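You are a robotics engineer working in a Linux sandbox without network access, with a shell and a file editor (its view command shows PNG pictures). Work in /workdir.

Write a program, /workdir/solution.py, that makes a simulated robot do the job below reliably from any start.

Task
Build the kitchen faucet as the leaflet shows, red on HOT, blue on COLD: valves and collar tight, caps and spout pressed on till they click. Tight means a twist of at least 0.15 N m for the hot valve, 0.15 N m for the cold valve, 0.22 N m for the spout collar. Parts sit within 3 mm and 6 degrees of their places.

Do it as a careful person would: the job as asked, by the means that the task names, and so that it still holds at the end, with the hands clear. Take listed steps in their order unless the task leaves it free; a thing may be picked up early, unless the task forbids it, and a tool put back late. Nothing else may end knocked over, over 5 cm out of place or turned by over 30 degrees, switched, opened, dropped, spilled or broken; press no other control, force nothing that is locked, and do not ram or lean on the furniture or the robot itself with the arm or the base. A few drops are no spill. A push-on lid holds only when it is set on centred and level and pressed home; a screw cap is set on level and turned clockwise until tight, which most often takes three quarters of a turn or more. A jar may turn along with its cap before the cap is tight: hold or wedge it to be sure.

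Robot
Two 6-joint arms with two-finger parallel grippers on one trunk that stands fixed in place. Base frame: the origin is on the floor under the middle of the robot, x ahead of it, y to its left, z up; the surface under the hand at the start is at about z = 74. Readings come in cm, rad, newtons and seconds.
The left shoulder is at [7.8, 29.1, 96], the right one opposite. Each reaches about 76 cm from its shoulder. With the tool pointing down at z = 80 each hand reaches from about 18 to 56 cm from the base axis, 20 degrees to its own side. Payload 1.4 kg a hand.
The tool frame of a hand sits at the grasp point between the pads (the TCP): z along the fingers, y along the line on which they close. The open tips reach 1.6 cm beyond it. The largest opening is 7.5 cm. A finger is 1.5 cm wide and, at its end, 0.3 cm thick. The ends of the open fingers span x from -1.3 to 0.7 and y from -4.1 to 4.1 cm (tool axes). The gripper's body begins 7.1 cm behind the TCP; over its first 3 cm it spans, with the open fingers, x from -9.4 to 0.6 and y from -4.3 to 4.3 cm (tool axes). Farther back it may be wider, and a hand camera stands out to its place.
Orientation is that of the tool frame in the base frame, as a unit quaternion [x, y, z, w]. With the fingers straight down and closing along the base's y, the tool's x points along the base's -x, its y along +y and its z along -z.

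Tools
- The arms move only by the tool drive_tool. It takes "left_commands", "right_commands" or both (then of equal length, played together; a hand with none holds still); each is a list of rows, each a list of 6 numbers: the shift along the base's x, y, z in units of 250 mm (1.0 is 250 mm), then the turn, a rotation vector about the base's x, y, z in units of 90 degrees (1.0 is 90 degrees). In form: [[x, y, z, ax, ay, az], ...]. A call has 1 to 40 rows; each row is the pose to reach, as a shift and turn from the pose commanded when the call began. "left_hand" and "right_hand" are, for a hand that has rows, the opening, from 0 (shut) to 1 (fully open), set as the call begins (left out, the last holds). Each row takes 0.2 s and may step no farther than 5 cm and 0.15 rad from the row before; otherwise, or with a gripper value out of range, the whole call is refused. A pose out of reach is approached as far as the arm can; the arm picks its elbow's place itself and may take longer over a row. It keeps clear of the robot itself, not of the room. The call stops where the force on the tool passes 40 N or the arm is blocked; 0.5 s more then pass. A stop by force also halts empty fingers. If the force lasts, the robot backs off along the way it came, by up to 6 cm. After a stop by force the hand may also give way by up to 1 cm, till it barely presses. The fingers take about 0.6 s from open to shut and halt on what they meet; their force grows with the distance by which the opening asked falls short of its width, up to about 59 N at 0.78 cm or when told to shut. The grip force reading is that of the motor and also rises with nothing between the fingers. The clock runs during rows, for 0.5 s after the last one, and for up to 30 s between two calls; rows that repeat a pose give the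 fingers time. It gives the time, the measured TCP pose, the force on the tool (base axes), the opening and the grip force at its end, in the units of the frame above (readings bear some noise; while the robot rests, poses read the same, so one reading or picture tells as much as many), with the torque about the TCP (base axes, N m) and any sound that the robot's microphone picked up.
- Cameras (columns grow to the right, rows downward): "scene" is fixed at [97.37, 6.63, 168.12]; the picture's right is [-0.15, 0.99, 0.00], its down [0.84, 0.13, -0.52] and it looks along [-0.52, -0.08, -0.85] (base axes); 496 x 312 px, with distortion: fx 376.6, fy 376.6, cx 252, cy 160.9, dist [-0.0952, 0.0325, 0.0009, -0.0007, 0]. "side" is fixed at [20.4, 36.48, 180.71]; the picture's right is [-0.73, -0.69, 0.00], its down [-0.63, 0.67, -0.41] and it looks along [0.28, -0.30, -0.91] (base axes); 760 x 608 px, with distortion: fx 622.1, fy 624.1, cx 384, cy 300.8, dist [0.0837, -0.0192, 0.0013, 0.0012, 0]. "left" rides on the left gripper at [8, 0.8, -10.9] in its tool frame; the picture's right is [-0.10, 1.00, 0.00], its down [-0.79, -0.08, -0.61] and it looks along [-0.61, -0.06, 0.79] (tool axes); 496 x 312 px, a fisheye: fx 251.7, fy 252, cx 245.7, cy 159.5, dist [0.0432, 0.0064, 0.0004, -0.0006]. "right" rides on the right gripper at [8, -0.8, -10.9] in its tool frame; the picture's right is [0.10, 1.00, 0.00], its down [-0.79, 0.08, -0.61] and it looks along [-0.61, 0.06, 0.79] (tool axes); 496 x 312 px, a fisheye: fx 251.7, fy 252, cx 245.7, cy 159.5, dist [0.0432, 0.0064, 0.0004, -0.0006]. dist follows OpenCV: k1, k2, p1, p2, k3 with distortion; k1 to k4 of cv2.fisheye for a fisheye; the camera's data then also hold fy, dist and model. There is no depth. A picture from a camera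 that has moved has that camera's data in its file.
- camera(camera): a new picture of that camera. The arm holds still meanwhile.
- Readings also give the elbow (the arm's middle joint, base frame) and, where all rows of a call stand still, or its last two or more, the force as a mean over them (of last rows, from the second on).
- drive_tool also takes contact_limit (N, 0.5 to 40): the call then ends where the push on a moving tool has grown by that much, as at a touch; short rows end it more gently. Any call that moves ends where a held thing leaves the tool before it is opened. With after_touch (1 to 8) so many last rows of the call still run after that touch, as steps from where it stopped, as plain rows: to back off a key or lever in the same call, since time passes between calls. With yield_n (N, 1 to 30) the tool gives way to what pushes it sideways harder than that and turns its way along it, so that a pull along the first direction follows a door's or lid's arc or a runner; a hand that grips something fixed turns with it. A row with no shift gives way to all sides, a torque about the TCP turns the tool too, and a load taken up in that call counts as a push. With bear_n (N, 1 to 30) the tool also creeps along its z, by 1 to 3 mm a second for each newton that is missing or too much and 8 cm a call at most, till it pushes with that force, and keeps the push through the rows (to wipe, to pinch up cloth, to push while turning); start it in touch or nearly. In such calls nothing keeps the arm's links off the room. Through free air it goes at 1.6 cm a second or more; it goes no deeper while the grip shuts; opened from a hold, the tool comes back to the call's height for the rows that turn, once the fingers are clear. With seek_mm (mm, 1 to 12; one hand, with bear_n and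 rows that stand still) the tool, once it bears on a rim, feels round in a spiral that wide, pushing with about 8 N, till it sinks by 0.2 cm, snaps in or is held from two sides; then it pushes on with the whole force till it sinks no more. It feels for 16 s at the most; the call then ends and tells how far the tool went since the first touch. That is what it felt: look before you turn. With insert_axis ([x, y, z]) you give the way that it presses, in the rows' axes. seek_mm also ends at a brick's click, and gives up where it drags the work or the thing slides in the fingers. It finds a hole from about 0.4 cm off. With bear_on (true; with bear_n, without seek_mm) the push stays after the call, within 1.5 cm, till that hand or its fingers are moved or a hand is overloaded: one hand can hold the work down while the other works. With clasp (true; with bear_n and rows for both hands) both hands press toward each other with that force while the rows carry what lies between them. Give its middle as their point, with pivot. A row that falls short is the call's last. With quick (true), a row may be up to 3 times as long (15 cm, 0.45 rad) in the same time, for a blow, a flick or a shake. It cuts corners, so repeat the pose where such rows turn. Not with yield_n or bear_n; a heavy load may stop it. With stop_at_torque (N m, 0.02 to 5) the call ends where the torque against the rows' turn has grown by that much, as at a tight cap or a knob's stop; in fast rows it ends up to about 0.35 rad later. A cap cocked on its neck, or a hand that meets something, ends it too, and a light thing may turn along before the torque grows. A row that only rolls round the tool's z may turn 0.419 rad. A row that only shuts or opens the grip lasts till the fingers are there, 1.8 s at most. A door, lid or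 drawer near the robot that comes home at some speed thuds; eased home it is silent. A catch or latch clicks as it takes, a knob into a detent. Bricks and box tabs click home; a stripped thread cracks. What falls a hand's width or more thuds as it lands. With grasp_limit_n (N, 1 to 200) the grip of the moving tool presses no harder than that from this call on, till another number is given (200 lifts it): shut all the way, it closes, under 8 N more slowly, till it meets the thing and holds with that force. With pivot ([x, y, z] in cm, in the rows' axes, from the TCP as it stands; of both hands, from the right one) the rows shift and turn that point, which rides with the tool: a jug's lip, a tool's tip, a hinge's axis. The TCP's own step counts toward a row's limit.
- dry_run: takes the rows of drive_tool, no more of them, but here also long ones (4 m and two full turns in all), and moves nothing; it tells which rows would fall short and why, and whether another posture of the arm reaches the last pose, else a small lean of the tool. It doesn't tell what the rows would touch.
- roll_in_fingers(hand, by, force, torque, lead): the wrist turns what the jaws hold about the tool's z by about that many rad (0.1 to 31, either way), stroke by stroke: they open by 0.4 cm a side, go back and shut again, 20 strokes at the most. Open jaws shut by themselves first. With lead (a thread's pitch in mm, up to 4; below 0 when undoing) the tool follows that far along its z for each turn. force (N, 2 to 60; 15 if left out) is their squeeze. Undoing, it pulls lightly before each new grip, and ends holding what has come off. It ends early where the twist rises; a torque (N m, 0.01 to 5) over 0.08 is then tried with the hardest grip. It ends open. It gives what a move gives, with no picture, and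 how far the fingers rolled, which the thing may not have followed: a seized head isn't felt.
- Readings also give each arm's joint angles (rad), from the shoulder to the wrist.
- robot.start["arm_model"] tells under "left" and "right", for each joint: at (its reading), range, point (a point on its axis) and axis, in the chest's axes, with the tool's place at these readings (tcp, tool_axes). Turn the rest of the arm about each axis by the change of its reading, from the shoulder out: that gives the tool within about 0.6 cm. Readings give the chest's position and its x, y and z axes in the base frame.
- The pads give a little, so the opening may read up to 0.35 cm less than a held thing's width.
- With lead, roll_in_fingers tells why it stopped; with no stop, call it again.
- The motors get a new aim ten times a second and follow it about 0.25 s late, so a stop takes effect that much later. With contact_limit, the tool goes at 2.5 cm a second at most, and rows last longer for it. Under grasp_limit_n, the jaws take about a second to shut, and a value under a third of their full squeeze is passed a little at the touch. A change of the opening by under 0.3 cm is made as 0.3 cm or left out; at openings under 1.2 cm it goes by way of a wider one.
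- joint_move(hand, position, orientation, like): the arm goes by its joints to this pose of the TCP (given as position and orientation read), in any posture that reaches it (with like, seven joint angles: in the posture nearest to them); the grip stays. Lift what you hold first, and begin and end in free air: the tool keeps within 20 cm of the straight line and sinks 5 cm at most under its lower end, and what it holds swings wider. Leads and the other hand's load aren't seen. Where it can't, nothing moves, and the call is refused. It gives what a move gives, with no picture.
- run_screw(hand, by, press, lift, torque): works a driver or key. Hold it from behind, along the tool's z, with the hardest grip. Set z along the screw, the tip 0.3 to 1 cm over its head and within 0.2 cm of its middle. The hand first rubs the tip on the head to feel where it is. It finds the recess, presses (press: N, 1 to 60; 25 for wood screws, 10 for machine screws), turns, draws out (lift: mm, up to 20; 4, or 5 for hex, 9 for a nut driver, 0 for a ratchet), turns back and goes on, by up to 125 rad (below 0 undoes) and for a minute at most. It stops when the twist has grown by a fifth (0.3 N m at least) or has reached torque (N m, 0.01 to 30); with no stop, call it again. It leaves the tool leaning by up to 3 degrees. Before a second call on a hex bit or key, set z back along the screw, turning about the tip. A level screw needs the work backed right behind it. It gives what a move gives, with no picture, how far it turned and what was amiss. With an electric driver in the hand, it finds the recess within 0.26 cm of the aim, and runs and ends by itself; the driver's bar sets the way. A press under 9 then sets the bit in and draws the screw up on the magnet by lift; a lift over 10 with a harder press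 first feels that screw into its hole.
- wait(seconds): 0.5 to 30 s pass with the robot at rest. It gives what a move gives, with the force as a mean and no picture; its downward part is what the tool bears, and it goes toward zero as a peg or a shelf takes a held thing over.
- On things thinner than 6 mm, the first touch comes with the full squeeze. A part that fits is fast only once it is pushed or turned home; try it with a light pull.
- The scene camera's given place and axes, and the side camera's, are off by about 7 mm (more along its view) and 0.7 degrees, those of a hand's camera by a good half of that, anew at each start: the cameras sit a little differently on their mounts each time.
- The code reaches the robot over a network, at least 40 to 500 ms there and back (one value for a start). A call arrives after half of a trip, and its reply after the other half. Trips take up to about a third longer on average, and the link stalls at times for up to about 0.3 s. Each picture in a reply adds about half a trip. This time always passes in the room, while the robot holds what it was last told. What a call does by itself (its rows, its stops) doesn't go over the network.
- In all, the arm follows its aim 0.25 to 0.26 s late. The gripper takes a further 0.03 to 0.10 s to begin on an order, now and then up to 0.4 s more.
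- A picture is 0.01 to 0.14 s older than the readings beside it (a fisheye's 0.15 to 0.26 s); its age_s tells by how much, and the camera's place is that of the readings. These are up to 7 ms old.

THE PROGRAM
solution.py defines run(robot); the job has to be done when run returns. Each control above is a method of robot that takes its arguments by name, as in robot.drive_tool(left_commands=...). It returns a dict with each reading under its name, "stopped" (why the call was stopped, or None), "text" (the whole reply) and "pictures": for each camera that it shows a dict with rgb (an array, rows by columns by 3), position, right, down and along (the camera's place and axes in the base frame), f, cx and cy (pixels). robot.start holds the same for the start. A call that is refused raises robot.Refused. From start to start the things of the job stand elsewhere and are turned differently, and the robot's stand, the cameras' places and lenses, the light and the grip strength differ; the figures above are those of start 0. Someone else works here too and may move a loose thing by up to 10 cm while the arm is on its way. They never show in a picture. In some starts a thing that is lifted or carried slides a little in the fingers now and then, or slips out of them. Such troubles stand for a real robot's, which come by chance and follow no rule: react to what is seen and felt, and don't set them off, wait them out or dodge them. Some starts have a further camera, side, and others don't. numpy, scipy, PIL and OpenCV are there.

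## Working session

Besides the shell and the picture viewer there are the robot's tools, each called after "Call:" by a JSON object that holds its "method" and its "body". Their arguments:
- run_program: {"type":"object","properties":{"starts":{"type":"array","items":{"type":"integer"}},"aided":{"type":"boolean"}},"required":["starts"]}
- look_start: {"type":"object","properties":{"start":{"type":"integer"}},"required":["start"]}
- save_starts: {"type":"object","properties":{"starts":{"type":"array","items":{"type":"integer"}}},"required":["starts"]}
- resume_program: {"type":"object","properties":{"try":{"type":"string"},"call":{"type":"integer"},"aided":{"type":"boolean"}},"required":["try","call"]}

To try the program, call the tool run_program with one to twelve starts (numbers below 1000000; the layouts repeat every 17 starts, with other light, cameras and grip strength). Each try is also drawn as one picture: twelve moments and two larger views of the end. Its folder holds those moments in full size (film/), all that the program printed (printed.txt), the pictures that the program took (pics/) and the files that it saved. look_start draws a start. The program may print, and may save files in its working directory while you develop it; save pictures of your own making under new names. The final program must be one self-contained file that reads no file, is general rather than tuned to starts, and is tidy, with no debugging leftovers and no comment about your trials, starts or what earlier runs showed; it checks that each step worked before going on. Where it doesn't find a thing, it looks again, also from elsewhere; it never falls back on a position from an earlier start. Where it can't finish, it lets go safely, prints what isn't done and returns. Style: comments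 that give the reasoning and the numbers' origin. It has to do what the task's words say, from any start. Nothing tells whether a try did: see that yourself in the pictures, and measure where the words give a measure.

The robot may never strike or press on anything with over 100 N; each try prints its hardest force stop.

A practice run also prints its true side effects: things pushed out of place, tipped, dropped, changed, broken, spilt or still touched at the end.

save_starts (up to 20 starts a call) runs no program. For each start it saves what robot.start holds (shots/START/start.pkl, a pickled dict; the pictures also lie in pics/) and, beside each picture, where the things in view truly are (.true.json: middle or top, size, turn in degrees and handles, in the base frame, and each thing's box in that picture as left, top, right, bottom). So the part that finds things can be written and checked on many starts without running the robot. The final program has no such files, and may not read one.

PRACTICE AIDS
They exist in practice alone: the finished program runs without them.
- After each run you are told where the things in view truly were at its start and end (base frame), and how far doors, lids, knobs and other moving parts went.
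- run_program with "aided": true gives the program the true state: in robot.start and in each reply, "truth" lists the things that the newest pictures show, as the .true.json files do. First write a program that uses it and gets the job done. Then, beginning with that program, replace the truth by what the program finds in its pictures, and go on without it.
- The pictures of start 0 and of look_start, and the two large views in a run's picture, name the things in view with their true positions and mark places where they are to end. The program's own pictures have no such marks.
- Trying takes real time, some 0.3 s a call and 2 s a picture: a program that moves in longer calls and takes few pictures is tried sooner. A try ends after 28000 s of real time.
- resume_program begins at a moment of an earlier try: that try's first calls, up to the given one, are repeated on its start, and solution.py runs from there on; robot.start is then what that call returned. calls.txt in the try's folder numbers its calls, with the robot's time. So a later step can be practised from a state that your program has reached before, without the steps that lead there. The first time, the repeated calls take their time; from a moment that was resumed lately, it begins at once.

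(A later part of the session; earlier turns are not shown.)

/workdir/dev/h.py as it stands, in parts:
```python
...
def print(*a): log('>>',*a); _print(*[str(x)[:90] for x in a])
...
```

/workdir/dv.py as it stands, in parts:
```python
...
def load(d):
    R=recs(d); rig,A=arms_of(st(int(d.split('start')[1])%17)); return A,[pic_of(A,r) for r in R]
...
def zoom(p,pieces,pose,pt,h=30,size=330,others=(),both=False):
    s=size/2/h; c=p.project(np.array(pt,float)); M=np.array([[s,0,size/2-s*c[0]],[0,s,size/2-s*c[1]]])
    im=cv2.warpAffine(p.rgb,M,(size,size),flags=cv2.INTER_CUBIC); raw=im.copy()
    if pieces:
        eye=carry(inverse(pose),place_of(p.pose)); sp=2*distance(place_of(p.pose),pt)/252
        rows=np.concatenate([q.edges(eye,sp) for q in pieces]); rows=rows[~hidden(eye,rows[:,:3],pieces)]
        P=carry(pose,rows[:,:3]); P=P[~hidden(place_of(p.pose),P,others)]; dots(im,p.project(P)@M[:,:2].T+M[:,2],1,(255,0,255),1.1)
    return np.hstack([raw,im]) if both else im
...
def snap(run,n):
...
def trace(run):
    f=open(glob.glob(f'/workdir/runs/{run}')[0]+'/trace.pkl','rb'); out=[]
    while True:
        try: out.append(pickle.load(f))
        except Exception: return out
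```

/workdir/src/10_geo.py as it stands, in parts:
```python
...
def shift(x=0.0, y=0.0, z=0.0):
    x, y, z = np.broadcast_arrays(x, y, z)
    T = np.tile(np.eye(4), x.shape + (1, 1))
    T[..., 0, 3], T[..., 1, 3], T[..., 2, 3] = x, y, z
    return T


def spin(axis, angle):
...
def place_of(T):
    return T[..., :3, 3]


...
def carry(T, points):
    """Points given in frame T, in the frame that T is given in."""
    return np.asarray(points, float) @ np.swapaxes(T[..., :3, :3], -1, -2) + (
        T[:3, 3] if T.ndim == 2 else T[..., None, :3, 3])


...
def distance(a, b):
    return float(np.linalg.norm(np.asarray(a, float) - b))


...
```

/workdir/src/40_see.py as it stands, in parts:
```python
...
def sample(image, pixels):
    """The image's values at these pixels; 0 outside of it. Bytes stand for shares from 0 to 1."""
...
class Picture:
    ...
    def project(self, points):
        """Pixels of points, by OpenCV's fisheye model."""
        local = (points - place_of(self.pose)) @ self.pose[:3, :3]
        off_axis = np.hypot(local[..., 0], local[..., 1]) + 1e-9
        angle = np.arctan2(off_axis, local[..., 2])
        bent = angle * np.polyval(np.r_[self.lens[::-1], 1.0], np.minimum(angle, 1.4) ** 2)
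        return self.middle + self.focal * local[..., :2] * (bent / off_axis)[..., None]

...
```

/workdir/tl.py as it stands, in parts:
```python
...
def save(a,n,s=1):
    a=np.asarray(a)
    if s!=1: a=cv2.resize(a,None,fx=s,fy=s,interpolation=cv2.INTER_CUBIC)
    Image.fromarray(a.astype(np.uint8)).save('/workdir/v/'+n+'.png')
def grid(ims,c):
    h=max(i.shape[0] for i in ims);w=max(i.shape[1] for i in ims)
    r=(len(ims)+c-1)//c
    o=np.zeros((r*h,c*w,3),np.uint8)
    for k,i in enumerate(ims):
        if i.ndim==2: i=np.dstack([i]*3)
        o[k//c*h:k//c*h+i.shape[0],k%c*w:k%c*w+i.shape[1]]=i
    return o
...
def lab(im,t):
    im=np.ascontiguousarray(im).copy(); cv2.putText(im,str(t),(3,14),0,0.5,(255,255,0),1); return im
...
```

```bash
cd /workdir; cat dv.py; cat src/50_faucet.py | head -60
```

```text
# dev helpers on top of the src modules
import glob,pickle,json,types,time,sys
from tl import st,tr,save,grid,lab,big
for _f in sorted(glob.glob('/workdir/src/*.py')): exec(compile(open(_f).read(),_f,'exec'))
np.set_printoptions(precision=2,suppress=True,linewidth=170)
class FakeRobot:
    def __init__(s,start): s.start=start
def arms_of(start):
    rig=Rig(FakeRobot(start)); return rig,{n:Arm(rig,n) for n in SIDES}
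def pic_of(arms,rec):
    a=arms[rec['cam']]; a.rig.readings=rec['r']; p=Picture(a,rec['pic']); p.truth=rec.get('truth'); p.tag=rec.get('tag'); p.n=rec.get('n'); return p
def dots(im,uv,s,col=(255,0,255),r=1.0):
    for u in ((np.asarray(uv).reshape(-1,2)+.5)*s-.5):
        if abs(u).max()<5000: cv2.circle(im,tuple(np.round(u*16).astype(int).tolist()),int(16*r),col,-1,cv2.LINE_AA,4)
def recs(d): return [pickle.load(open(f,'rb')) for f in sorted(glob.glob(glob.glob(f'/workdir/runs/{d}')[0]+'/snap*.pkl'))]
def load(d):
    R=recs(d); rig,A=arms_of(st(int(d.split('start')[1])%17)); return A,[pic_of(A,r) for r in R]
def overlay(p,pieces,pose,s=2,others=(),im=None,col=(255,0,255)):
    if im is None: im=big(p.rgb,s)
    eye=carry(inverse(pose),place_of(p.pose)); sp=3*min(25,distance(place_of(p.pose),place_of(pose)))/252
    rows=np.concatenate([q.edges(eye,sp) for q in pieces]); rows=rows[~hidden(eye,rows[:,:3],pieces)]
    P=carry(pose,rows[:,:3]); P=P[~hidden(place_of(p.pose),P,others)]; dots(im,p.project(P),s,col); return im
def crop(im,p,pt,s,h=40):
    u,v=np.round((p.project(np.array(pt,float))+.5)*s).astype(int); h=int(h*s)
    return cv2.getRectSubPix(im,(2*h,2*h),(float(u),float(v)))
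def calib(A,P,start=None):
    for a in A.values(): find_fingertips(a,[p for p in P if p.arm is a and p.tag=='table'])
    f=spot_faucet([p for p in P if p.tag=='table']) if start is None else start
    S=Scene(f[0][1]); F=S.faucet
    F.fits=[x for x in [Thing(FAUCET,g).fit(p,.7,.05) for p,g in f] if x.support>.45]; mis=calibrate(F)
    for it in range(3):
        for p in P: p.reckon()
        F.fits=[x for x in [F.fit(p,(.5,.25,.15)[it],(.025,.015,.01)[it]) for p in P] if x.support>.45 and x.count>80]; mis=calibrate(F)
    for p in P: p.reckon()
    return S,mis
def zoom(p,pieces,pose,pt,h=30,size=330,others=(),both=False):
    s=size/2/h; c=p.project(np.array(pt,float)); M=np.array([[s,0,size/2-s*c[0]],[0,s,size/2-s*c[1]]])
    im=cv2.warpAffine(p.rgb,M,(size,size),flags=cv2.INTER_CUBIC); raw=im.copy()
    if pieces:
        eye=carry(inverse(pose),place_of(p.pose)); sp=2*distance(place_of(p.pose),pt)/252
        rows=np.concatenate([q.edges(eye,sp) for q in pieces]); rows=rows[~hidden(eye,rows[:,:3],pieces)]
        P=carry(pose,rows[:,:3]); P=P[~hidden(place_of(p.pose),P,others)]; dots(im,p.project(P)@M[:,:2].T+M[:,2],1,(255,0,255),1.1)
    return np.hstack([raw,im]) if both else im
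def tpose(t):
    c=t['centre']; L=t['size'][2]
    if t['tilt']>60: return shift(*c)@spin(Z,math.radians(t['yaw']))@spin(Y,math.pi/2)@shift(z=-L/2)
    return shift(c[0],c[1],t['foot_top_z'][0])@spin(Z,math.radians(t['yaw']))
def refload(i):
    FXY,CAL=pickle.load(open('/workdir/v/ref.pkl','rb')); R=recs(f'018_start{i}'); rig,A=arms_of(st(i))
    for h in A: A[h].errors=CAL[i][h]
    return shift(*FXY[i]),A,[pic_of(A,r) for r in R]
def mosaic(P,T,hx,hy,z,k=.1,pw=8):
    x,y=np.meshgrid(np.arange(hx,-hx,-k),np.arange(hy,-hy,-k),indexing='ij'); Q=carry(T,np.dstack([x,y,0*x+z])); num=den=0
    for p in P:
        uv=p.project(Q); w=sample(p.free,uv)*(30/np.linalg.norm(Q-place_of(p.pose),axis=-1))**pw; num=num+sample(p.smooth,uv)*w[...,None]; den=den+w
    return (num/(den[...,None]+1e-6)).astype(np.uint8)
def truths(P):
    out=[]
    for p in P:
        for t in p.truth or []:
            if not any(o['name']==t['name'] and distance(o['centre'],t['centre'])<1 for o in out): out.append(t)
    return out
KN={'jumper washer':WASHER,'hot valve':HOT_VALVE,'cold valve':COLD_VALVE,'valve shroud':SHROUD,'cross handle':HANDLE,'hot index cap':HOT_CAP,'cold index cap':COLD_CAP,'spout seal':SEAL,'spout collar':COLLAR,'swan neck spout':SPOUT}
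BY={k.name:k for k in PARTS}
def detload(i):
    E,F,sb,vb,lf,L=pickle.load(open(f'/workdir/v/det{i}.pkl','rb')); R=[r for r in recs(f'018_start{i}') if r['tag']!='narrow']; rig,A=arms_of(st(i))
    for h in A: A[h].errors,A[h].fingertips=E[h]
    S=Scene(F); S.spout_board,S.valve_board,S.leaflet=sb,vb,lf; S.loose=[Thing(BY[n],T) for n,T,r in L]
    S.G=F@inverse(shift(*pickle.load(open('/workdir/v/ref.pkl','rb'))[0][i]))
    return S,A,[pic_of(A,r) for r in R]
def show(q,h=None,size=240,n=3,both=False):
    return [lab(zoom(f.picture,q.shape.pieces,f.pose,q.middle,h=h or 1.25*q.shape.size*252/distance(place_of(f.picture.pose),q.middle),size=size,others=f.picture.own_hand,both=both),f'{q.shape.name} {f.support:.2f}') for f in q.fits[:n]]
FAU={i:v for i,v in enumerate([(53.5,0),(48.5,0),(38.5,-5),(43.5,-5),(43.5,5),(53.5,-5),(53.5,5),(43.5,-5),(38.5,5),(53.5,5),(48.5,5),(53.5,0),(53.5,5),(53.5,-5),(43.5,0),(43.5,0),(53.5,5)])}
def true_thing(t):
    k=KN[t['name']]; c=np.array(t['centre'])
    if k is SPOUT: return Thing(k,shift(*c[:2],c[2]-8.55)@spin(Z,math.radians(t['yaw']+90))@shift(5.5))
    tilt=math.radians(t['tilt']); R=spin(Z,math.radians(t['yaw']))@spin(Y,tilt)
    return Thing(k,shift(*c)@R@shift(*-k.middle))
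def true_scene(i):
    rig,A=arms_of(st(i)); S=Scene(shift(*FAU[i])); T=tr(i)
    if i<12:
        D,_,P=detload(i); Gi=inverse(D.G); S.leaflet=Gi@D.leaflet; S.spout_board=Gi@D.spout_board; S.valve_board=Gi@D.valve_board
        for t in truths(P):
            if not any(o['name']==t['name'] and distance(o['centre'],t['centre'])<1 for o in T): T.append(t)
    else:
        S.leaflet=shift(FAU[i][0]+18,FAU[i][1]+5)
        for t in T:
            if t['name']=='valve board': S.valve_board=shift(*t['centre'][:2])@spin(Z,math.radians(t['yaw']+90))
            if 'swan' in t['name']: S.spout_board=raised(true_thing(t).pose,-75)@inverse(SOCKET); S.spout_board[2,3]=0
    S.loose=[true_thing(t) for t in T if t['name'] in KN]
    if i<12:
        for q in S.loose:
            c=[o for o in D.loose if o.shape is q.shape and distance(carry(Gi,o.middle),q.middle)<1.3]
            if c and (not upright(q.pose) or q.shape is SEAL): q.pose=shift(*(q.middle-carry(Gi,c[0].middle)))@Gi@c[0].pose
    return S,A
def snap(run,n):
    "picture n of a harness run, with the state it was taken in"
    d=glob.glob(f'/workdir/runs/{run}')[0]; r=pickle.load(open(f'{d}/snap{n:04d}.pkl','rb')); r['pic']['rgb']=cv2.imdecode(r['pic']['rgb'],1)
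    i=int(d.split('start')[1]); s=st(i%17)
    if i>=17 and os.path.exists(d+'/start.pkl'): s=pickle.load(open(d+'/start.pkl','rb'))
    rig,A=arms_of(s); D=r['state']
    for h in A: A[h].errors,A[h].fingertips=D['cal'][h]; A[h].held=D['held'][h] and Thing(BY[D['held'][h][0]],D['held'][h][1])
    p=pic_of(A,r); p.A=A; p.r=r['r']; p.call=r['call']; p.S=None
    if D['scene']:
        F,sb,vb,lf,L,B,h=D['scene']; S=p.S=Scene(F); S.spout_board,S.valve_board,S.leaflet,S.hot_is_left=sb,vb,lf,h
        S.loose=[Thing(BY[n],T) for n,T in L]; S.built=[Thing(BY[n],T) for n,T in B]; p.G=F@inverse(shift(*FAU[i%17]))
    return p
def sheet(run,ns,name='s',cols=4,s=1):
    ims=[]
    for n in ns:
        p=snap(run,n); ims.append(lab(cv2.resize(p.rgb,None,fx=s,fy=s,interpolation=cv2.INTER_AREA if s<1 else cv2.INTER_CUBIC),f'{n} {p.arm.name} {p.tag} {p.r["clock"]:.0f}'))
    save(grid(ims,cols),name)
import os
def trace(run):
    f=open(glob.glob(f'/workdir/runs/{run}')[0]+'/trace.pkl','rb'); out=[]
    while True:
        try: out.append(pickle.load(f))
        except Exception: return out


# ------------------------------------------------------------------ the faucet's base

# Sizes (cm) were measured in pictures. The faucet's frame lies on the floor under its middle,
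# with x pointing away from the robot, so heights in it are those of the base frame.
BLOCK_TOP, DECK_TOP, SEAT_TOP, POST_TOP = 77.05, 78.4, 80.3, 80.6
SEAT_Y = 10.15
BLOCK = Prism([(5, 15), (-5, 15), (-5, -15), (5, -15)], 74.35, BLOCK_TOP, WOOD)
DECK = block(np.eye(4), 3.0, 13.0, BLOCK_TOP, DECK_TOP)
SEAT = [(1.56, DECK_TOP, BRASS), (1.61, SEAT_TOP, BRASS), (1.04, SEAT_TOP, BORE), (1.04, DECK_TOP)]
POST = [(0.89, DECK_TOP, BRASS), (0.89, POST_TOP - 0.17, BRASS), (0.72, POST_TOP, BRASS), (0.58, POST_TOP, BORE), (0, POST_TOP)]
PIPES = [Lathe(SEAT, shift(y=SEAT_Y)), Lathe(SEAT, shift(y=-SEAT_Y)), Lathe(POST)]
# Seen from above: a frame of wood round the pale deck, two brass seats, and the table round it.
FAUCET_PATTERN = np.concatenate([
    patch(4.75, 14.75, 77.0, WOOD, 1.0, hole=(3.25, 13.25)), patch(2.0, 7.5, 78.5, PALE, 0.5),
    patch(2.0, 7.5, 78.5, WOOD, -0.5), patch(8.0, 18.0, 77.0, WOOD, -0.7, hole=(6.5, 16.5))]
    + [patch(1.25, 1.25, 80.0, BRASS, 0.4, at=(0, y)) for y in (SEAT_Y, -SEAT_Y)])
FAUCET = Shape([BLOCK, DECK] + PIPES, (0, 0, DECK_TOP), 22.0)


def spot_faucet(pictures):
    """Where each picture, taken as its camera's place was read, shows the faucet: (picture, pose).

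    The cameras are off by some centimetres each, so the pictures first vote for a region."""
    yaws = np.radians(np.arange(-24, 25, 3))
    views = [Overview([picture], (10, -50), (85, 50), cell=0.5) for picture in pictures]
    scores = np.array([[view.match(FAUCET_PATTERN, yaw) for yaw in yaws] for view in views])
    votes = sum(cv2.dilate(np.maximum(score, 0) ** 2, np.ones((15, 15))) for score in scores.max(1))
    votes = cv2.GaussianBlur(votes, (0, 0), 4)
    grid = views[0].grid
    near = np.linalg.norm(grid - grid.reshape(-1, 2)[votes.argmax()], axis=-1) < 6
    found = []
    for picture, score in zip(pictures, scores * near):
        k, i, j = np.unravel_index(score.argmax(), score.shape)
        if score[k, i, j] > 0.7:
            found.append((picture, shift(*grid[i, j]) @ spin(Z, yaws[k])))
    return found


def find_fingertips(arm, pictures):
    """Where the camera sees the middle between the open fingertips, in its own frame."""
    blend = copy.copy(pictures[0])
    blend.rgb = np.median([picture.rgb for picture in pictures], axis=0)   # a calm background
    blend.plain, blend.own_hand = np.full_like(blend.plain, 255), []
    hand = Thing(Shape([Fingers(FULL_OPENING)], (0, 0, 0), 7.0), blend.tool)
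    fit = Fit(hand, blend, blend.pose @ shift(z=11.0), spread_of((0.25, 0.25, 0.45), 0.008))
    if fit.support > 0.6:
        arm.fingertips = carry(inverse(blend.pose) @ fit.pose, [0, 0, TIP])


def calibrate(faucet):
    """Find the arms' set-up errors, and where the faucet stands, so that all its fits agree."""
    fits, middle = faucet.fits, shift(*faucet.shape.middle)
    arms = list(dict.fromkeys(fit.picture.arm for fit in fits))
    by_arm = [np.array([fit.picture.arm is arm for fit in fits]) for arm in arms]
    tools = np.array([fit.picture.read_tool for fit in fits])
    seen = np.array([inverse(fit.picture.pose) @ fit.pose @ middle for fit in fits])
    scale = np.linalg.inv(np.linalg.cholesky([fit.doubt for fit in fits]))
```

```bash
cd /workdir; cp -r src src_old6; grep -n -E "STEP|>>" runs/027_start4/log.txt | tail -22 | cut -c1-150; python3 - <<E
from dv import *
ims=[]
for n in range(199,211):
    p=snap('027_start4',n)
    c=[t for t in p.truth if 'hot index' in t['name'] or 'cold index' in t['name']]
    for t in c:
        if t['tilt']>30:
            pt=carry(p.G,t['centre']); ims.append(lab(zoom(p,None,None,pt,h=1.9*252/distance(place_of(p.pose),pt),size=250),f"{n} {p.tag} {t['tilt']}"))
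save(grid(ims,5),'s')
E
```

```text
97:[617 1084s] STEP hot handle
100:[626 1104s] >> Setback: the handle isn't where it was
102:[644 1132s] STEP hot handle
111:[699 1208s] STEP cold handle
118:[714 1239s] >> Setback: stopped in row 5 (right hand): the held thing left the tool; the commanded pose is now the measured one
120:[740 1275s] STEP cold handle
129:[794 1351s] STEP hot cap
163:[1138 1758s] >> Setback: the hot cap doesn't go in
166:[1158 1787s] STEP hot cap
193:[1463 2230s] >> Setback: the hot cap doesn't go in
198:[1494 2276s] STEP hot cap
226:[1704 2538s] >> Setback: the hot cap doesn't go in
231:[1729 2575s] STEP hot cap
253:[1869 2755s] >> Setback: a pose was out of reach
258:[1895 2793s] STEP hot cap
284:[2086 3028s] >> Setback: the hot cap doesn't go in
289:[2111 3065s] STEP hot cap
315:[2314 3315s] >> Setback: the hot cap doesn't go in
320:[2339 3352s] STEP hot cap
350:[2550 3616s] >> Setback: the hot cap doesn't go in
351:[2550 3616s] >> Giving up: it went wrong too often
355:[2564 3642s] >> Not done: hot cap, cold cap, seal, collar, spout
```

View /workdir/v/s.png

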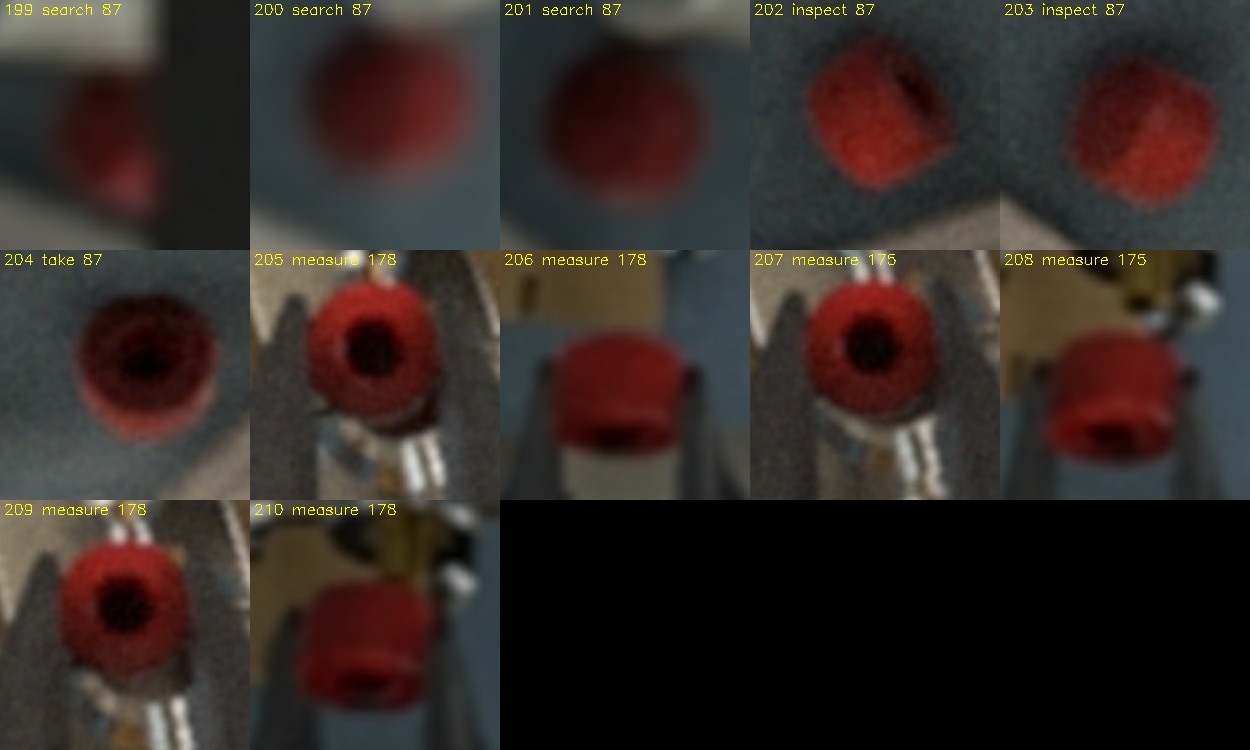

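```bash
cd /workdir; python3 - <<E
from dv import *
ims=[]
for n in range(104,148):
    p=snap('027_start6',n)
    c=[t for t in p.truth if 'shroud' in t['name'] and t['tilt']>150]
    for t in c:
        pt=carry(p.G,t['centre']); d=distance(place_of(p.pose),pt)
        if d<27 and sample(p.free,p.project(pt[None]))[0]>0:
            T=shift(*pt)@spin(Y,math.pi)@shift(z=-2.6)
            ims.append(lab(zoom(p,None,None,pt,h=4*252/d,size=250),f"{n} {p.tag} {t['tilt']} {d:.0f}"))
print(len(ims))
save(grid(ims[:15],5),'s')
E
```

```text
19
```

View /workdir/v/s.png

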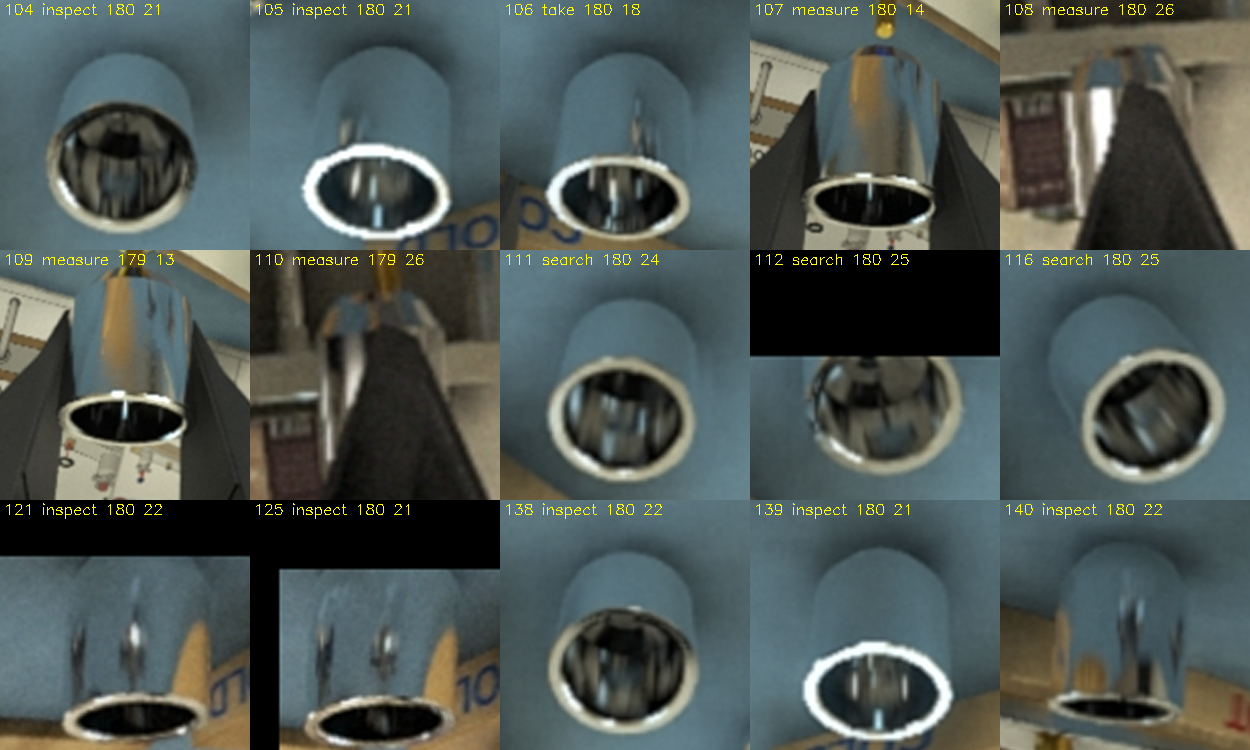

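```bash
cd /workdir; for i in 0 2 3 4 5 6 7; do tail -1 runs/027_start$i/log.txt; grep -m1 survey runs/027_start$i/log.txt | cut -c1-150; stat -c %y runs/027_start$i/start.pkl runs/027_start$i/log.txt | cut -c12-19 | tr '\n' ' '; echo; done; nproc; free -m
```

```text
[746 1185s] END cpu 119 MB 254 pics 128
[87 116s] survey 28 faucet [-0.54  0.03] True missing [] cpu 37
04:22:30 04:42:15 
[1756 2792s] END cpu 171 MB 290 pics 285
[87 124s] survey 28 faucet [0.34 0.27] True missing [] cpu 37
04:22:03 05:05:21 
[1298 2017s] END cpu 150 MB 255 pics 229
[124 211s] survey 40 faucet [-0.66  0.09] True missing ['handle'] cpu 42
04:22:38 04:53:27 
[2564 3642s] END cpu 151 MB 272 pics 364
[87 132s] survey 28 faucet [-0.91  1.09] True missing [] cpu 37
04:22:03 05:24:05 
[1846 2949s] END cpu 257 MB 256 pics 276
[124 227s] survey 40 faucet [-1.36 -0.22] True missing [] cpu 44
04:22:03 05:09:54 
[774 1332s] END cpu 104 MB 254 pics 150
[87 125s] survey 28 faucet [ 0.46 -0.28] True missing [] cpu 38
04:22:04 04:44:07 
[1250 2024s] END cpu 146 MB 254 pics 197
[87 120s] survey 28 faucet [ 0.65 -0.87] True missing [] cpu 38
04:22:36 04:53:32 
2
               total        used        free      shared  buff/cache   available
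Mem:            3984         351        3374          13         499        3632
Swap:              0           0           0
```

```bash
cd /workdir; python3 - <<E
from dv import *
import collections
# sim time by context
for i in (2,3,7):
    T=trace(f'027_start{i}'); c=collections.Counter(); n=collections.Counter(); last=0
    for t in T:
        c[t['ctx']]+=t['clock']-last; n[t['ctx']]+=1; last=t['clock']
    print(i,{k:(round(v),n[k]) for k,v in c.most_common()})
E
```

```text
2 {'insert': (734, 500), 'search': (502, 124), 'screw': (394, 167), 'inspect': (345, 59), 'take': (234, 68), 'approach': (175, 107), '': (134, 40), 'set_down': (83, 53), 'check': (70, 13), 'ease_down': (48, 29), 'measure': (45, 10), 'lay_aside': (15, 7), 'holds_twist': (14, 9)}
3 {'insert': (436, 283), 'screw': (374, 165), 'search': (357, 105), 'inspect': (338, 61), 'take': (171, 59), 'approach': (124, 75), '': (111, 31), 'set_down': (41, 30), 'measure': (19, 4), 'ease_down': (18, 12), 'holds_twist': (17, 12), 'check': (14, 3)}
7 {'insert': (532, 328), 'screw': (381, 156), 'inspect': (354, 56), 'take': (214, 62), 'approach': (143, 75), '': (126, 37), 'search': (126, 57), 'set_down': (85, 57), 'ease_down': (23, 14), 'check': (15, 3), 'holds_twist': (14, 9), 'measure': (11, 2)}
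```

```bash
cd /workdir; python3 - <<E
import glob,pickle,collections
D=collections.defaultdict(list)
for d in sorted(glob.glob('runs/02[2-7]_start*'))+sorted(glob.glob('runs/019*'))+sorted(glob.glob('runs/02[01]*')):
    for f in sorted(glob.glob(d+'/snap*.pkl')):
        r=pickle.load(open(f,'rb'))
        if 'n' not in r: continue
        for t in r.get('truth') or []:
            if t.get('tilt',0)>12 and any(k in t['name'] for k in('handle','shroud','cap','collar','neck')) and r['tag'] in('inspect','take','search'):
                D[(d[5:],t['name'],round(t['tilt']/5)*5,tuple(round(x) for x in t['centre']))].append(r['n'])
for k,v in D.items():
    if 'handle' in k[1] or 'shroud' in k[1] or 'cap' in k[1] or 'neck' in k[1] or k[2]>100: print(k,v[0],v[-1],len(v))
E
```

```text
('027_start4', 'hot index cap', 85, (60, 26, 75)) 169 204 36
('027_start4', 'hot index cap', 180, (31, 14, 75)) 227 235 9
('027_start4', 'hot index cap', 180, (36, 29, 75)) 258 342 21
('027_start4', 'hot index cap', 180, (37, 29, 75)) 307 313 7
('027_start5', 'swan neck spout', 90, (38, -9, 75)) 243 265 23
('027_start5', 'swan neck spout', 90, (32, 7, 75)) 266 268 3
('027_start6', 'valve shroud', 180, (41, -5, 77)) 95 106 12
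('027_start6', 'valve shroud', 180, (42, -1, 77)) 111 150 40
```

```bash
cd /workdir; for i in 2 3 5 7; do awk '/STEP hot cap/{f=1} /STEP seal/{f=0} f' runs/027_start$i/log.txt | grep -E "sink|snap|take" | sed -E -e 's/ +/ /g' | cut -c1-170 | head -12; echo; done; ./lg 027 4 794 900 200
```

```text
[1019 1756s] take pic 195 0.78/50 0.81/51 0.79/54 width 1.8 force 57.3 hold [ 0.14 -0. 1.66]
[1045 1787s] ! None heard: snap
[1045 1787s] sink 2.11 4.0 86.66/1 86.57/0 86.47/-0 86.29/-1 86.14/0 86.04/2 85.69/0 85.48/-1 85.43/4 85.27/6 foot [-0.14 10.11]
[1045 1787s] sink 2.00 20 85.27/6 foot [-0.14 10.11]
[1067 1824s] take pic 204 0.42/50 0.55/41 0.48/54 width 1.8 force 57.0 hold [-0.17 -0. 1.94]
[1087 1850s] sink 2.29 4.0 86.84/1 86.70/0 86.48/0 86.39/0 86.14/1 86.02/1 85.93/3 85.82/4 85.76/7 foot [ -0.01 -10.42]
[1096 1860s] sink 2.00 20 85.76/7 85.75/10 85.73/13 85.70/14 85.63/17 85.57/20 85.52/20 85.47/23 85.42/24 85.37/28 foot [ -0.13 -10.65]
[1112 1876s] sink 2.28 4.0 86.83/-0 86.57/-1 86.48/1 86.41/3 86.36/2 86.05/-0 85.97/1 85.86/3 85.77/6 foot [ -0.04 -10.38]
[1122 1887s] sink 2.00 20 85.77/6 85.72/10 85.66/11 85.64/14 85.61/18 85.58/20 85.52/20 85.43/23 85.40/24 85.37/28 85.35/29 foot [ -0.14 -10.63]
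[1136 1902s] sink 2.32 4.0 86.87/0 86.81/0 86.67/0 86.51/-0 86.45/2 86.38/1 86.03/1 85.85/3 85.77/6 85.73/7 foot [ -0. -10.36]
[1145 1912s] sink 2.00 20 85.73/7 85.69/8 85.66/14 85.63/15 85.59/18 85.58/19 85.54/21 85.50/24 85.42/26 85.38/29 foot [ -0.12 -10.69]
[1175 1947s] sink 2.25 4.0 86.80/0 86.71/0 86.58/-0 86.53/-0 86.46/3 86.41/2 86.38/4 foot [ 0.04 -10.14]

[881 1391s] take pic 161 0.76/51 0.76/51 0.76/51 width 1.8 force 56.5 hold [ 0.38 -0. 1.86]
[908 1418s] ! None heard: snap
[908 1418s] sink 2.07 4.0 86.62/-0 86.60/-0 86.51/0 86.29/-1 86.12/1 85.91/2 85.69/0 85.45/-1 85.29/5 85.24/9 85.14/9 foot [ 0.12 10.15]
[908 1418s] sink 2.00 20 85.14/9 foot [ 0.12 10.15]
[931 1451s] take pic 170 0.62/50 0.60/50 0.57/48 width 1.83 force 57.2 hold [-0.47 0. 1.85]
[955 1477s] sink 2.20 4.0 86.75/-0 86.58/1 86.45/4 86.43/4 86.40/5 86.32/4 85.97/2 85.76/0 85.65/6 85.59/8 foot [-0.08 -9.89]
[956 1478s] ! None heard: snap
[956 1478s] sink 2.00 20 85.59/8 85.50/9 foot [-0.12 -9.8 ]

[742 1265s] take pic 128 0.85/51 0.87/51 0.83/54 width 1.83 force 59.0 hold [0.08 0. 1.91]
[748 1276s] sink 2.00 3.0 74.81/-0 74.65/-0 74.61/3 74.55/6 foot [-22.03 5.94]
[767 1312s] take pic 131 0.85/51 0.89/51 0.85/51 width 1.83 force 59.1 hold [0.03 0. 1.79]
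[792 1346s] sink 2.28 4.0 86.83/-2 86.48/0 86.51/-1 86.19/1 86.09/0 85.63/0 85.55/-0 85.40/1 85.25/-0 85.22/2 85.18/7 foot [-0.08 10.01]
[794 1348s] ! None heard: snap
[794 1348s] sink 2.00 20 85.18/7 85.11/8 85.01/10 foot [-0.17 9.95]
[820 1388s] take pic 140 0.66/51 0.59/52 0.62/55 width 1.86 force 59.1 hold [ 0.33 -0. 1.76]
[842 1418s] sink 2.30 4.0 86.85/0 86.68/0 86.51/-0 86.12/-1 85.94/0 85.64/1 85.57/1 85.37/4 85.33/5 85.26/8 foot [ 0. -10.16]
[843 1419s] ! None heard: snap
[843 1419s] sink 2.00 20 85.26/8 85.14/7 foot [ -0.02 -10.11]

[682 1121s] take pic 116 0.85/48 0.84/48 0.87/50 width 1.85 force 55.7 hold [-0.45 -0. 1.72]
[702 1146s] sink 2.30 4.0 86.85/-0 86.64/1 86.49/1 86.25/0 86.07/-0 85.83/2 85.68/1 85.61/3 85.59/4 85.55/6 foot [ 0.11 10.05]
[703 1147s] ! None heard: snap
[703 1147s] sink 2.00 20 85.55/6 85.46/8 foot [ 0.07 10.07]
[723 1178s] take pic 125 0.61/51 0.56/51 0.56/56 width 1.87 force 55.0 hold [0.03 0. 1.79]
[745 1209s] ! None heard: snap
[745 1209s] sink 2.26 4.0 86.81/0 86.66/1 86.41/0 86.23/0 86.08/1 85.93/-0 85.72/2 85.53/0 85.28/-0 85.24/3 85.11/5 foot [ 0.01 -10.09]
[745 1209s] sink 2.00 20 85.11/5 foot [ 0.01 -10.09]

[794 1351s] check pic 141 True rating 0.85 ['0.39/256 0.22/139', '0.40/248 0.27/136', '0.08/285 0.12/136'] off [ 0.02 -0.03 -0.03] err [ 0.01 0. -0.03] tilt 2/0 true [43.5, -5.2, 84.4] yaw 91.0
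[794 1351s] STEP hot cap
[794 1351s] next_move hot cap left grip 0 cost 1.8 tilt 15>15 from [55.88 6.72 74.89] rest None
[801 1366s] inspect pic 143 1.09 0.84/52 0.86/50 moved [ 0.29 0.07 -0.2 ] err [ 0.19 0.12 -0.11] tilt 0/0 true [56.9, 5.2, 74.8] yaw -58.0
[801 1366s] next_move hot cap left grip 0 cost 2.1 tilt 15>15 from [56.17 6.79 74.69] rest None
[807 1378s] take pic 144 0.84/52 0.86/50 0.71/50 width 1.82 force 56.2 hold [-0.28 -0. 1.87]
[814 1394s] measure pic 146 d 1.15 off [-0.16 0.46] z 88.27 hold [0.16 0.02 1.93] ['0.51/48 0.17/14', '0.74/46 0.00/15'] err [0.06 0.38 0.25] tilt 13/0 true [43.3, 15.4, 88.7] yaw 123.0
[819 1399s] measure pic 148 d 0.29 off [-0.14 -0.34] z 86.83 hold [-0.07 -0.06 1.8 ] ['0.64/42 0.00/13'] err [0.06 0.22 0.23] tilt 0/14 true [43.3, 14.6, 87.3] yaw 124.0
[824 1404s] measure pic 150 d 0.09 off [-0.12 -0.19] z 86.76 hold [-0.13 -0.1 1.75] ['0.69/44 0.01/13'] err [0.08 0.16 0.26] tilt 0/14 true [43.3, 14.8, 87.2] yaw 124.0
[839 1422s] sink 2.24 4.0 86.79/-0 86.79/1 86.66/-0 86.60/-0 86.35/0 86.19/1 85.84/0 85.80/1 85.73/3 85.69/5 foot [ 0.05 10.26]
[853 1438s] sink 2.00 20 85.69/5 85.66/6 85.63/7 .. 85.51/14 85.48/17 85.44/18 85.37/21 85.28/20 85.22/22 85.18/24 85.14/25 85.12/26 85.09/28 foot [ 0.03 10.63]
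[869 1457s] sink 2.28 4.0 86.83/0 86.78/1 86.62/1 86.38/1 86.29/0 86.12/0 85.83/1 85.71/3 85.68/4 85.58/6 foot [ 0.02 10.3 ]
[883 1473s] sink 2.00 20 85.58/6 85.57/7 85.53/10 .. 85.44/14 85.37/16 85.33/19 85.29/20 85.22/21 85.13/22 85.10/23 85.11/24 85.09/26 85.00/29 foot [-0.03 10.62]
[900 1492s] sink 2.32 4.0 86.87/-0 86.71/0 86.48/0 86.44/1 86.37/2 86.17/2 85.83/-0 85.68/2 85.63/2 85.59/5 foot [ 0.02 10.32]
```

```bash
cd /workdir; for i in 2 3 7; do awk '/STEP spout/{f=1} f' runs/027_start$i/log.txt | grep -E "sink|snap|take|next_move|measure" | sed -E -e 's/ +/ /g' | cut -c1-200 | tail -6; echo; done; ./lg 027 5 1540 1660 230
```

```text
[1707 2726s] take pic 277 0.33/207 0.35/209 0.40/150 width 1.74 force 57.0 hold [ 3.59 -0.05 15.82]
[1717 2743s] measure pic 280 d 0.39 off [-0.08 0.18] z 85.61 hold [ 3.52 0.23 15.94] ['0.33/231 0.30/160 0.47/144', '0.33/230 0.31/160 0.47/144'] err [ 0.04 0.13 -0.04] tilt 1/1 true [32.8, -5.0, 94.1
[1725 2752s] measure pic 283 d 0.19 off [-0.16 -0.3 ] z 84.06 hold [ 3.54 0.33 16.05] ['0.34/260 0.38/182 0.29/168'] err [ 0.01 0.31 -0.16] tilt 1/2 true [32.8, -5.5, 92.7] yaw -87.0
[1743 2773s] sink 3.50 4.0 84.30/-1 84.11/-1 83.89/-1 .. 83.29/-0 82.98/-1 82.83/-1 82.68/-1 82.35/-1 82.10/-2 81.89/-1 81.64/-1 81.55/2 81.48/6 foot [-0.02 0.23]
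[1747 2777s] ! None heard: snap
[1747 2777s] sink 2.00 28 81.48/6 81.44/7 81.40/9 81.33/12 81.25/16 foot [0.06 0.14]

[1247 1961s] measure pic 224 d 0.31 off [0.37 0.09] z 84.78 hold [ 3.74 0.6 15.58] ['0.38/155 0.32/152 0.34/158'] err [ 0.12 0.2 -0.22] tilt 1/0 true [38.1, -5.1, 93.4] yaw -91.0
[1255 1969s] measure pic 227 d 0.20 off [ 0.34 -0.33] z 84.53 hold [ 3.64 0.48 15.58] ['0.38/197 0.33/164 0.31/154'] err [ 0.1 0.12 -0.1 ] tilt 0/1 true [38.2, -5.3, 93.1] yaw -90.0
[1263 1977s] sink 3.54 4.0 84.34/-0 84.15/-1 83.95/-0 83.78/-1 83.70/1 83.65/4 foot [ 0.02 -0.01]
[1283 1996s] sink 3.49 4.0 84.29/-1 84.01/-1 83.88/-1 .. 83.19/-2 82.90/-1 82.64/-2 82.42/-1 82.20/-2 81.95/-1 81.75/0 81.68/1 81.64/1 81.60/5 foot [0.28 0.11]
[1288 2002s] ! None heard: snap
[1288 2002s] sink 2.00 28 81.60/5 81.54/8 81.50/10 81.42/13 81.35/12 81.29/15 foot [0.23 0.04]

[1201 1956s] take pic 189 0.40/198 0.39/203 0.57/132 width 1.76 force 54.7 hold [ 3.73 -0.03 15.75]
[1210 1973s] measure pic 192 d 0.26 off [-0.32 0.13] z 85.47 hold [ 3.84 0.09 15.86] ['0.39/266 0.45/132 0.39/129', '0.38/267 0.49/124 0.39/132'] err [ 0.13 0.28 -0.24] tilt 1/2 true [37.7, -5.1, 94.3
[1218 1982s] measure pic 195 d 0.14 off [-0.37 -0.13] z 84.01 hold [ 3.87 0.2 15.89] ['0.39/273 0.38/159 0.36/143'] err [ 0.06 0.34 -0.28] tilt 1/2 true [37.6, -5.5, 92.8] yaw -87.0
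[1236 2003s] sink 3.51 4.0 84.31/-1 83.98/0 83.85/-2 .. 83.02/0 82.87/-1 82.63/-1 82.49/-0 82.23/-1 82.02/-1 81.84/-1 81.59/-1 81.46/2 81.44/4 foot [-0.22 0.11]
[1241 2008s] ! None heard: snap
[1241 2008s] sink 2.00 28 81.44/4 81.39/6 81.35/10 81.29/10 81.25/12 81.11/13 foot [-0.22 0.07]

[1551 2410s] sink 3.50 4.0 84.30/-1 83.92/-2 83.91/-2 83.73/-0 83.65/0 83.62/0 83.62/2 83.57/3 foot [0.34 0.41]
[1560 2419s] measure pic 236 d 0.39 off [0.25 0.31] z 84.02 hold [10.67 -1.21 12.23] ['0.54/112 0.34/198 0.32/179', '0.48/128 0.36/201 0.38/188'] err [ 0.23 -0.17 -0.36] tilt 2/3 true [47.9, -4.6, 92.8] yaw -89.0
[1568 2428s] measure pic 239 d 0.59 off [0. 0.31] z 84.64 hold [10.85 -1.02 11.85] ['0.57/124 0.40/174 0.34/176'] err [ 0.16 -0.24 -0.16] tilt 2/3 true [48.0, -4.6, 93.4] yaw -89.0
[1576 2437s] measure pic 242 d 0.19 off [-0.08 -0. ] z 84.09 hold [10.99 -1.05 11.81] ['0.60/139 0.37/191 0.47/175'] err [ 0.14 -0.2 -0.13] tilt 1/1 true [47.9, -4.8, 92.8] yaw -88.0
[1590 2453s] sink 3.54 4.0 84.34/-2 84.07/-1 84.03/-1 83.87/-1 83.71/-1 83.55/-1 83.55/1 83.51/2 83.54/4 foot [0.43 0.33]
[1601 2465s] sink 3.44 4.0 84.24/-2 84.04/-2 83.84/-0 83.68/-2 83.59/1 83.60/4 foot [ 0.46 -0.03]
[1626 2493s] sink 3.60 4.0 84.40/-2 84.05/-1 83.99/-2 .. 83.03/-1 82.85/-0 82.63/-1 82.32/1 82.14/-0 82.01/-1 81.73/-1 81.54/1 81.51/4 81.47/5 foot [ 0.63 -0.3 ]
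[1651 2522s] ! stopped in row 2 (right hand): the force on the tool passed its limit at 41 N (the readings are from after the stop)
[1651 2522s] sink 2.00 28 81.47/5 81.48/4 81.50/6 .. 81.63/18 81.65/19 81.54/20 81.32/20 81.22/20 81.13/20 81.14/22 81.10/25 81.08/28 82.10/13 foot [4.34 0.22]
[1651 2522s] insert SETBACK stopped in row 2 (right hand): the force on the tool passed its limit at 41 N (the readings are from after the stop)
[1651 2522s] >> Setback: stopped in row 2 (right hand): the force on the tool passed its limit at 41 N (the readings are from after the stop)
```

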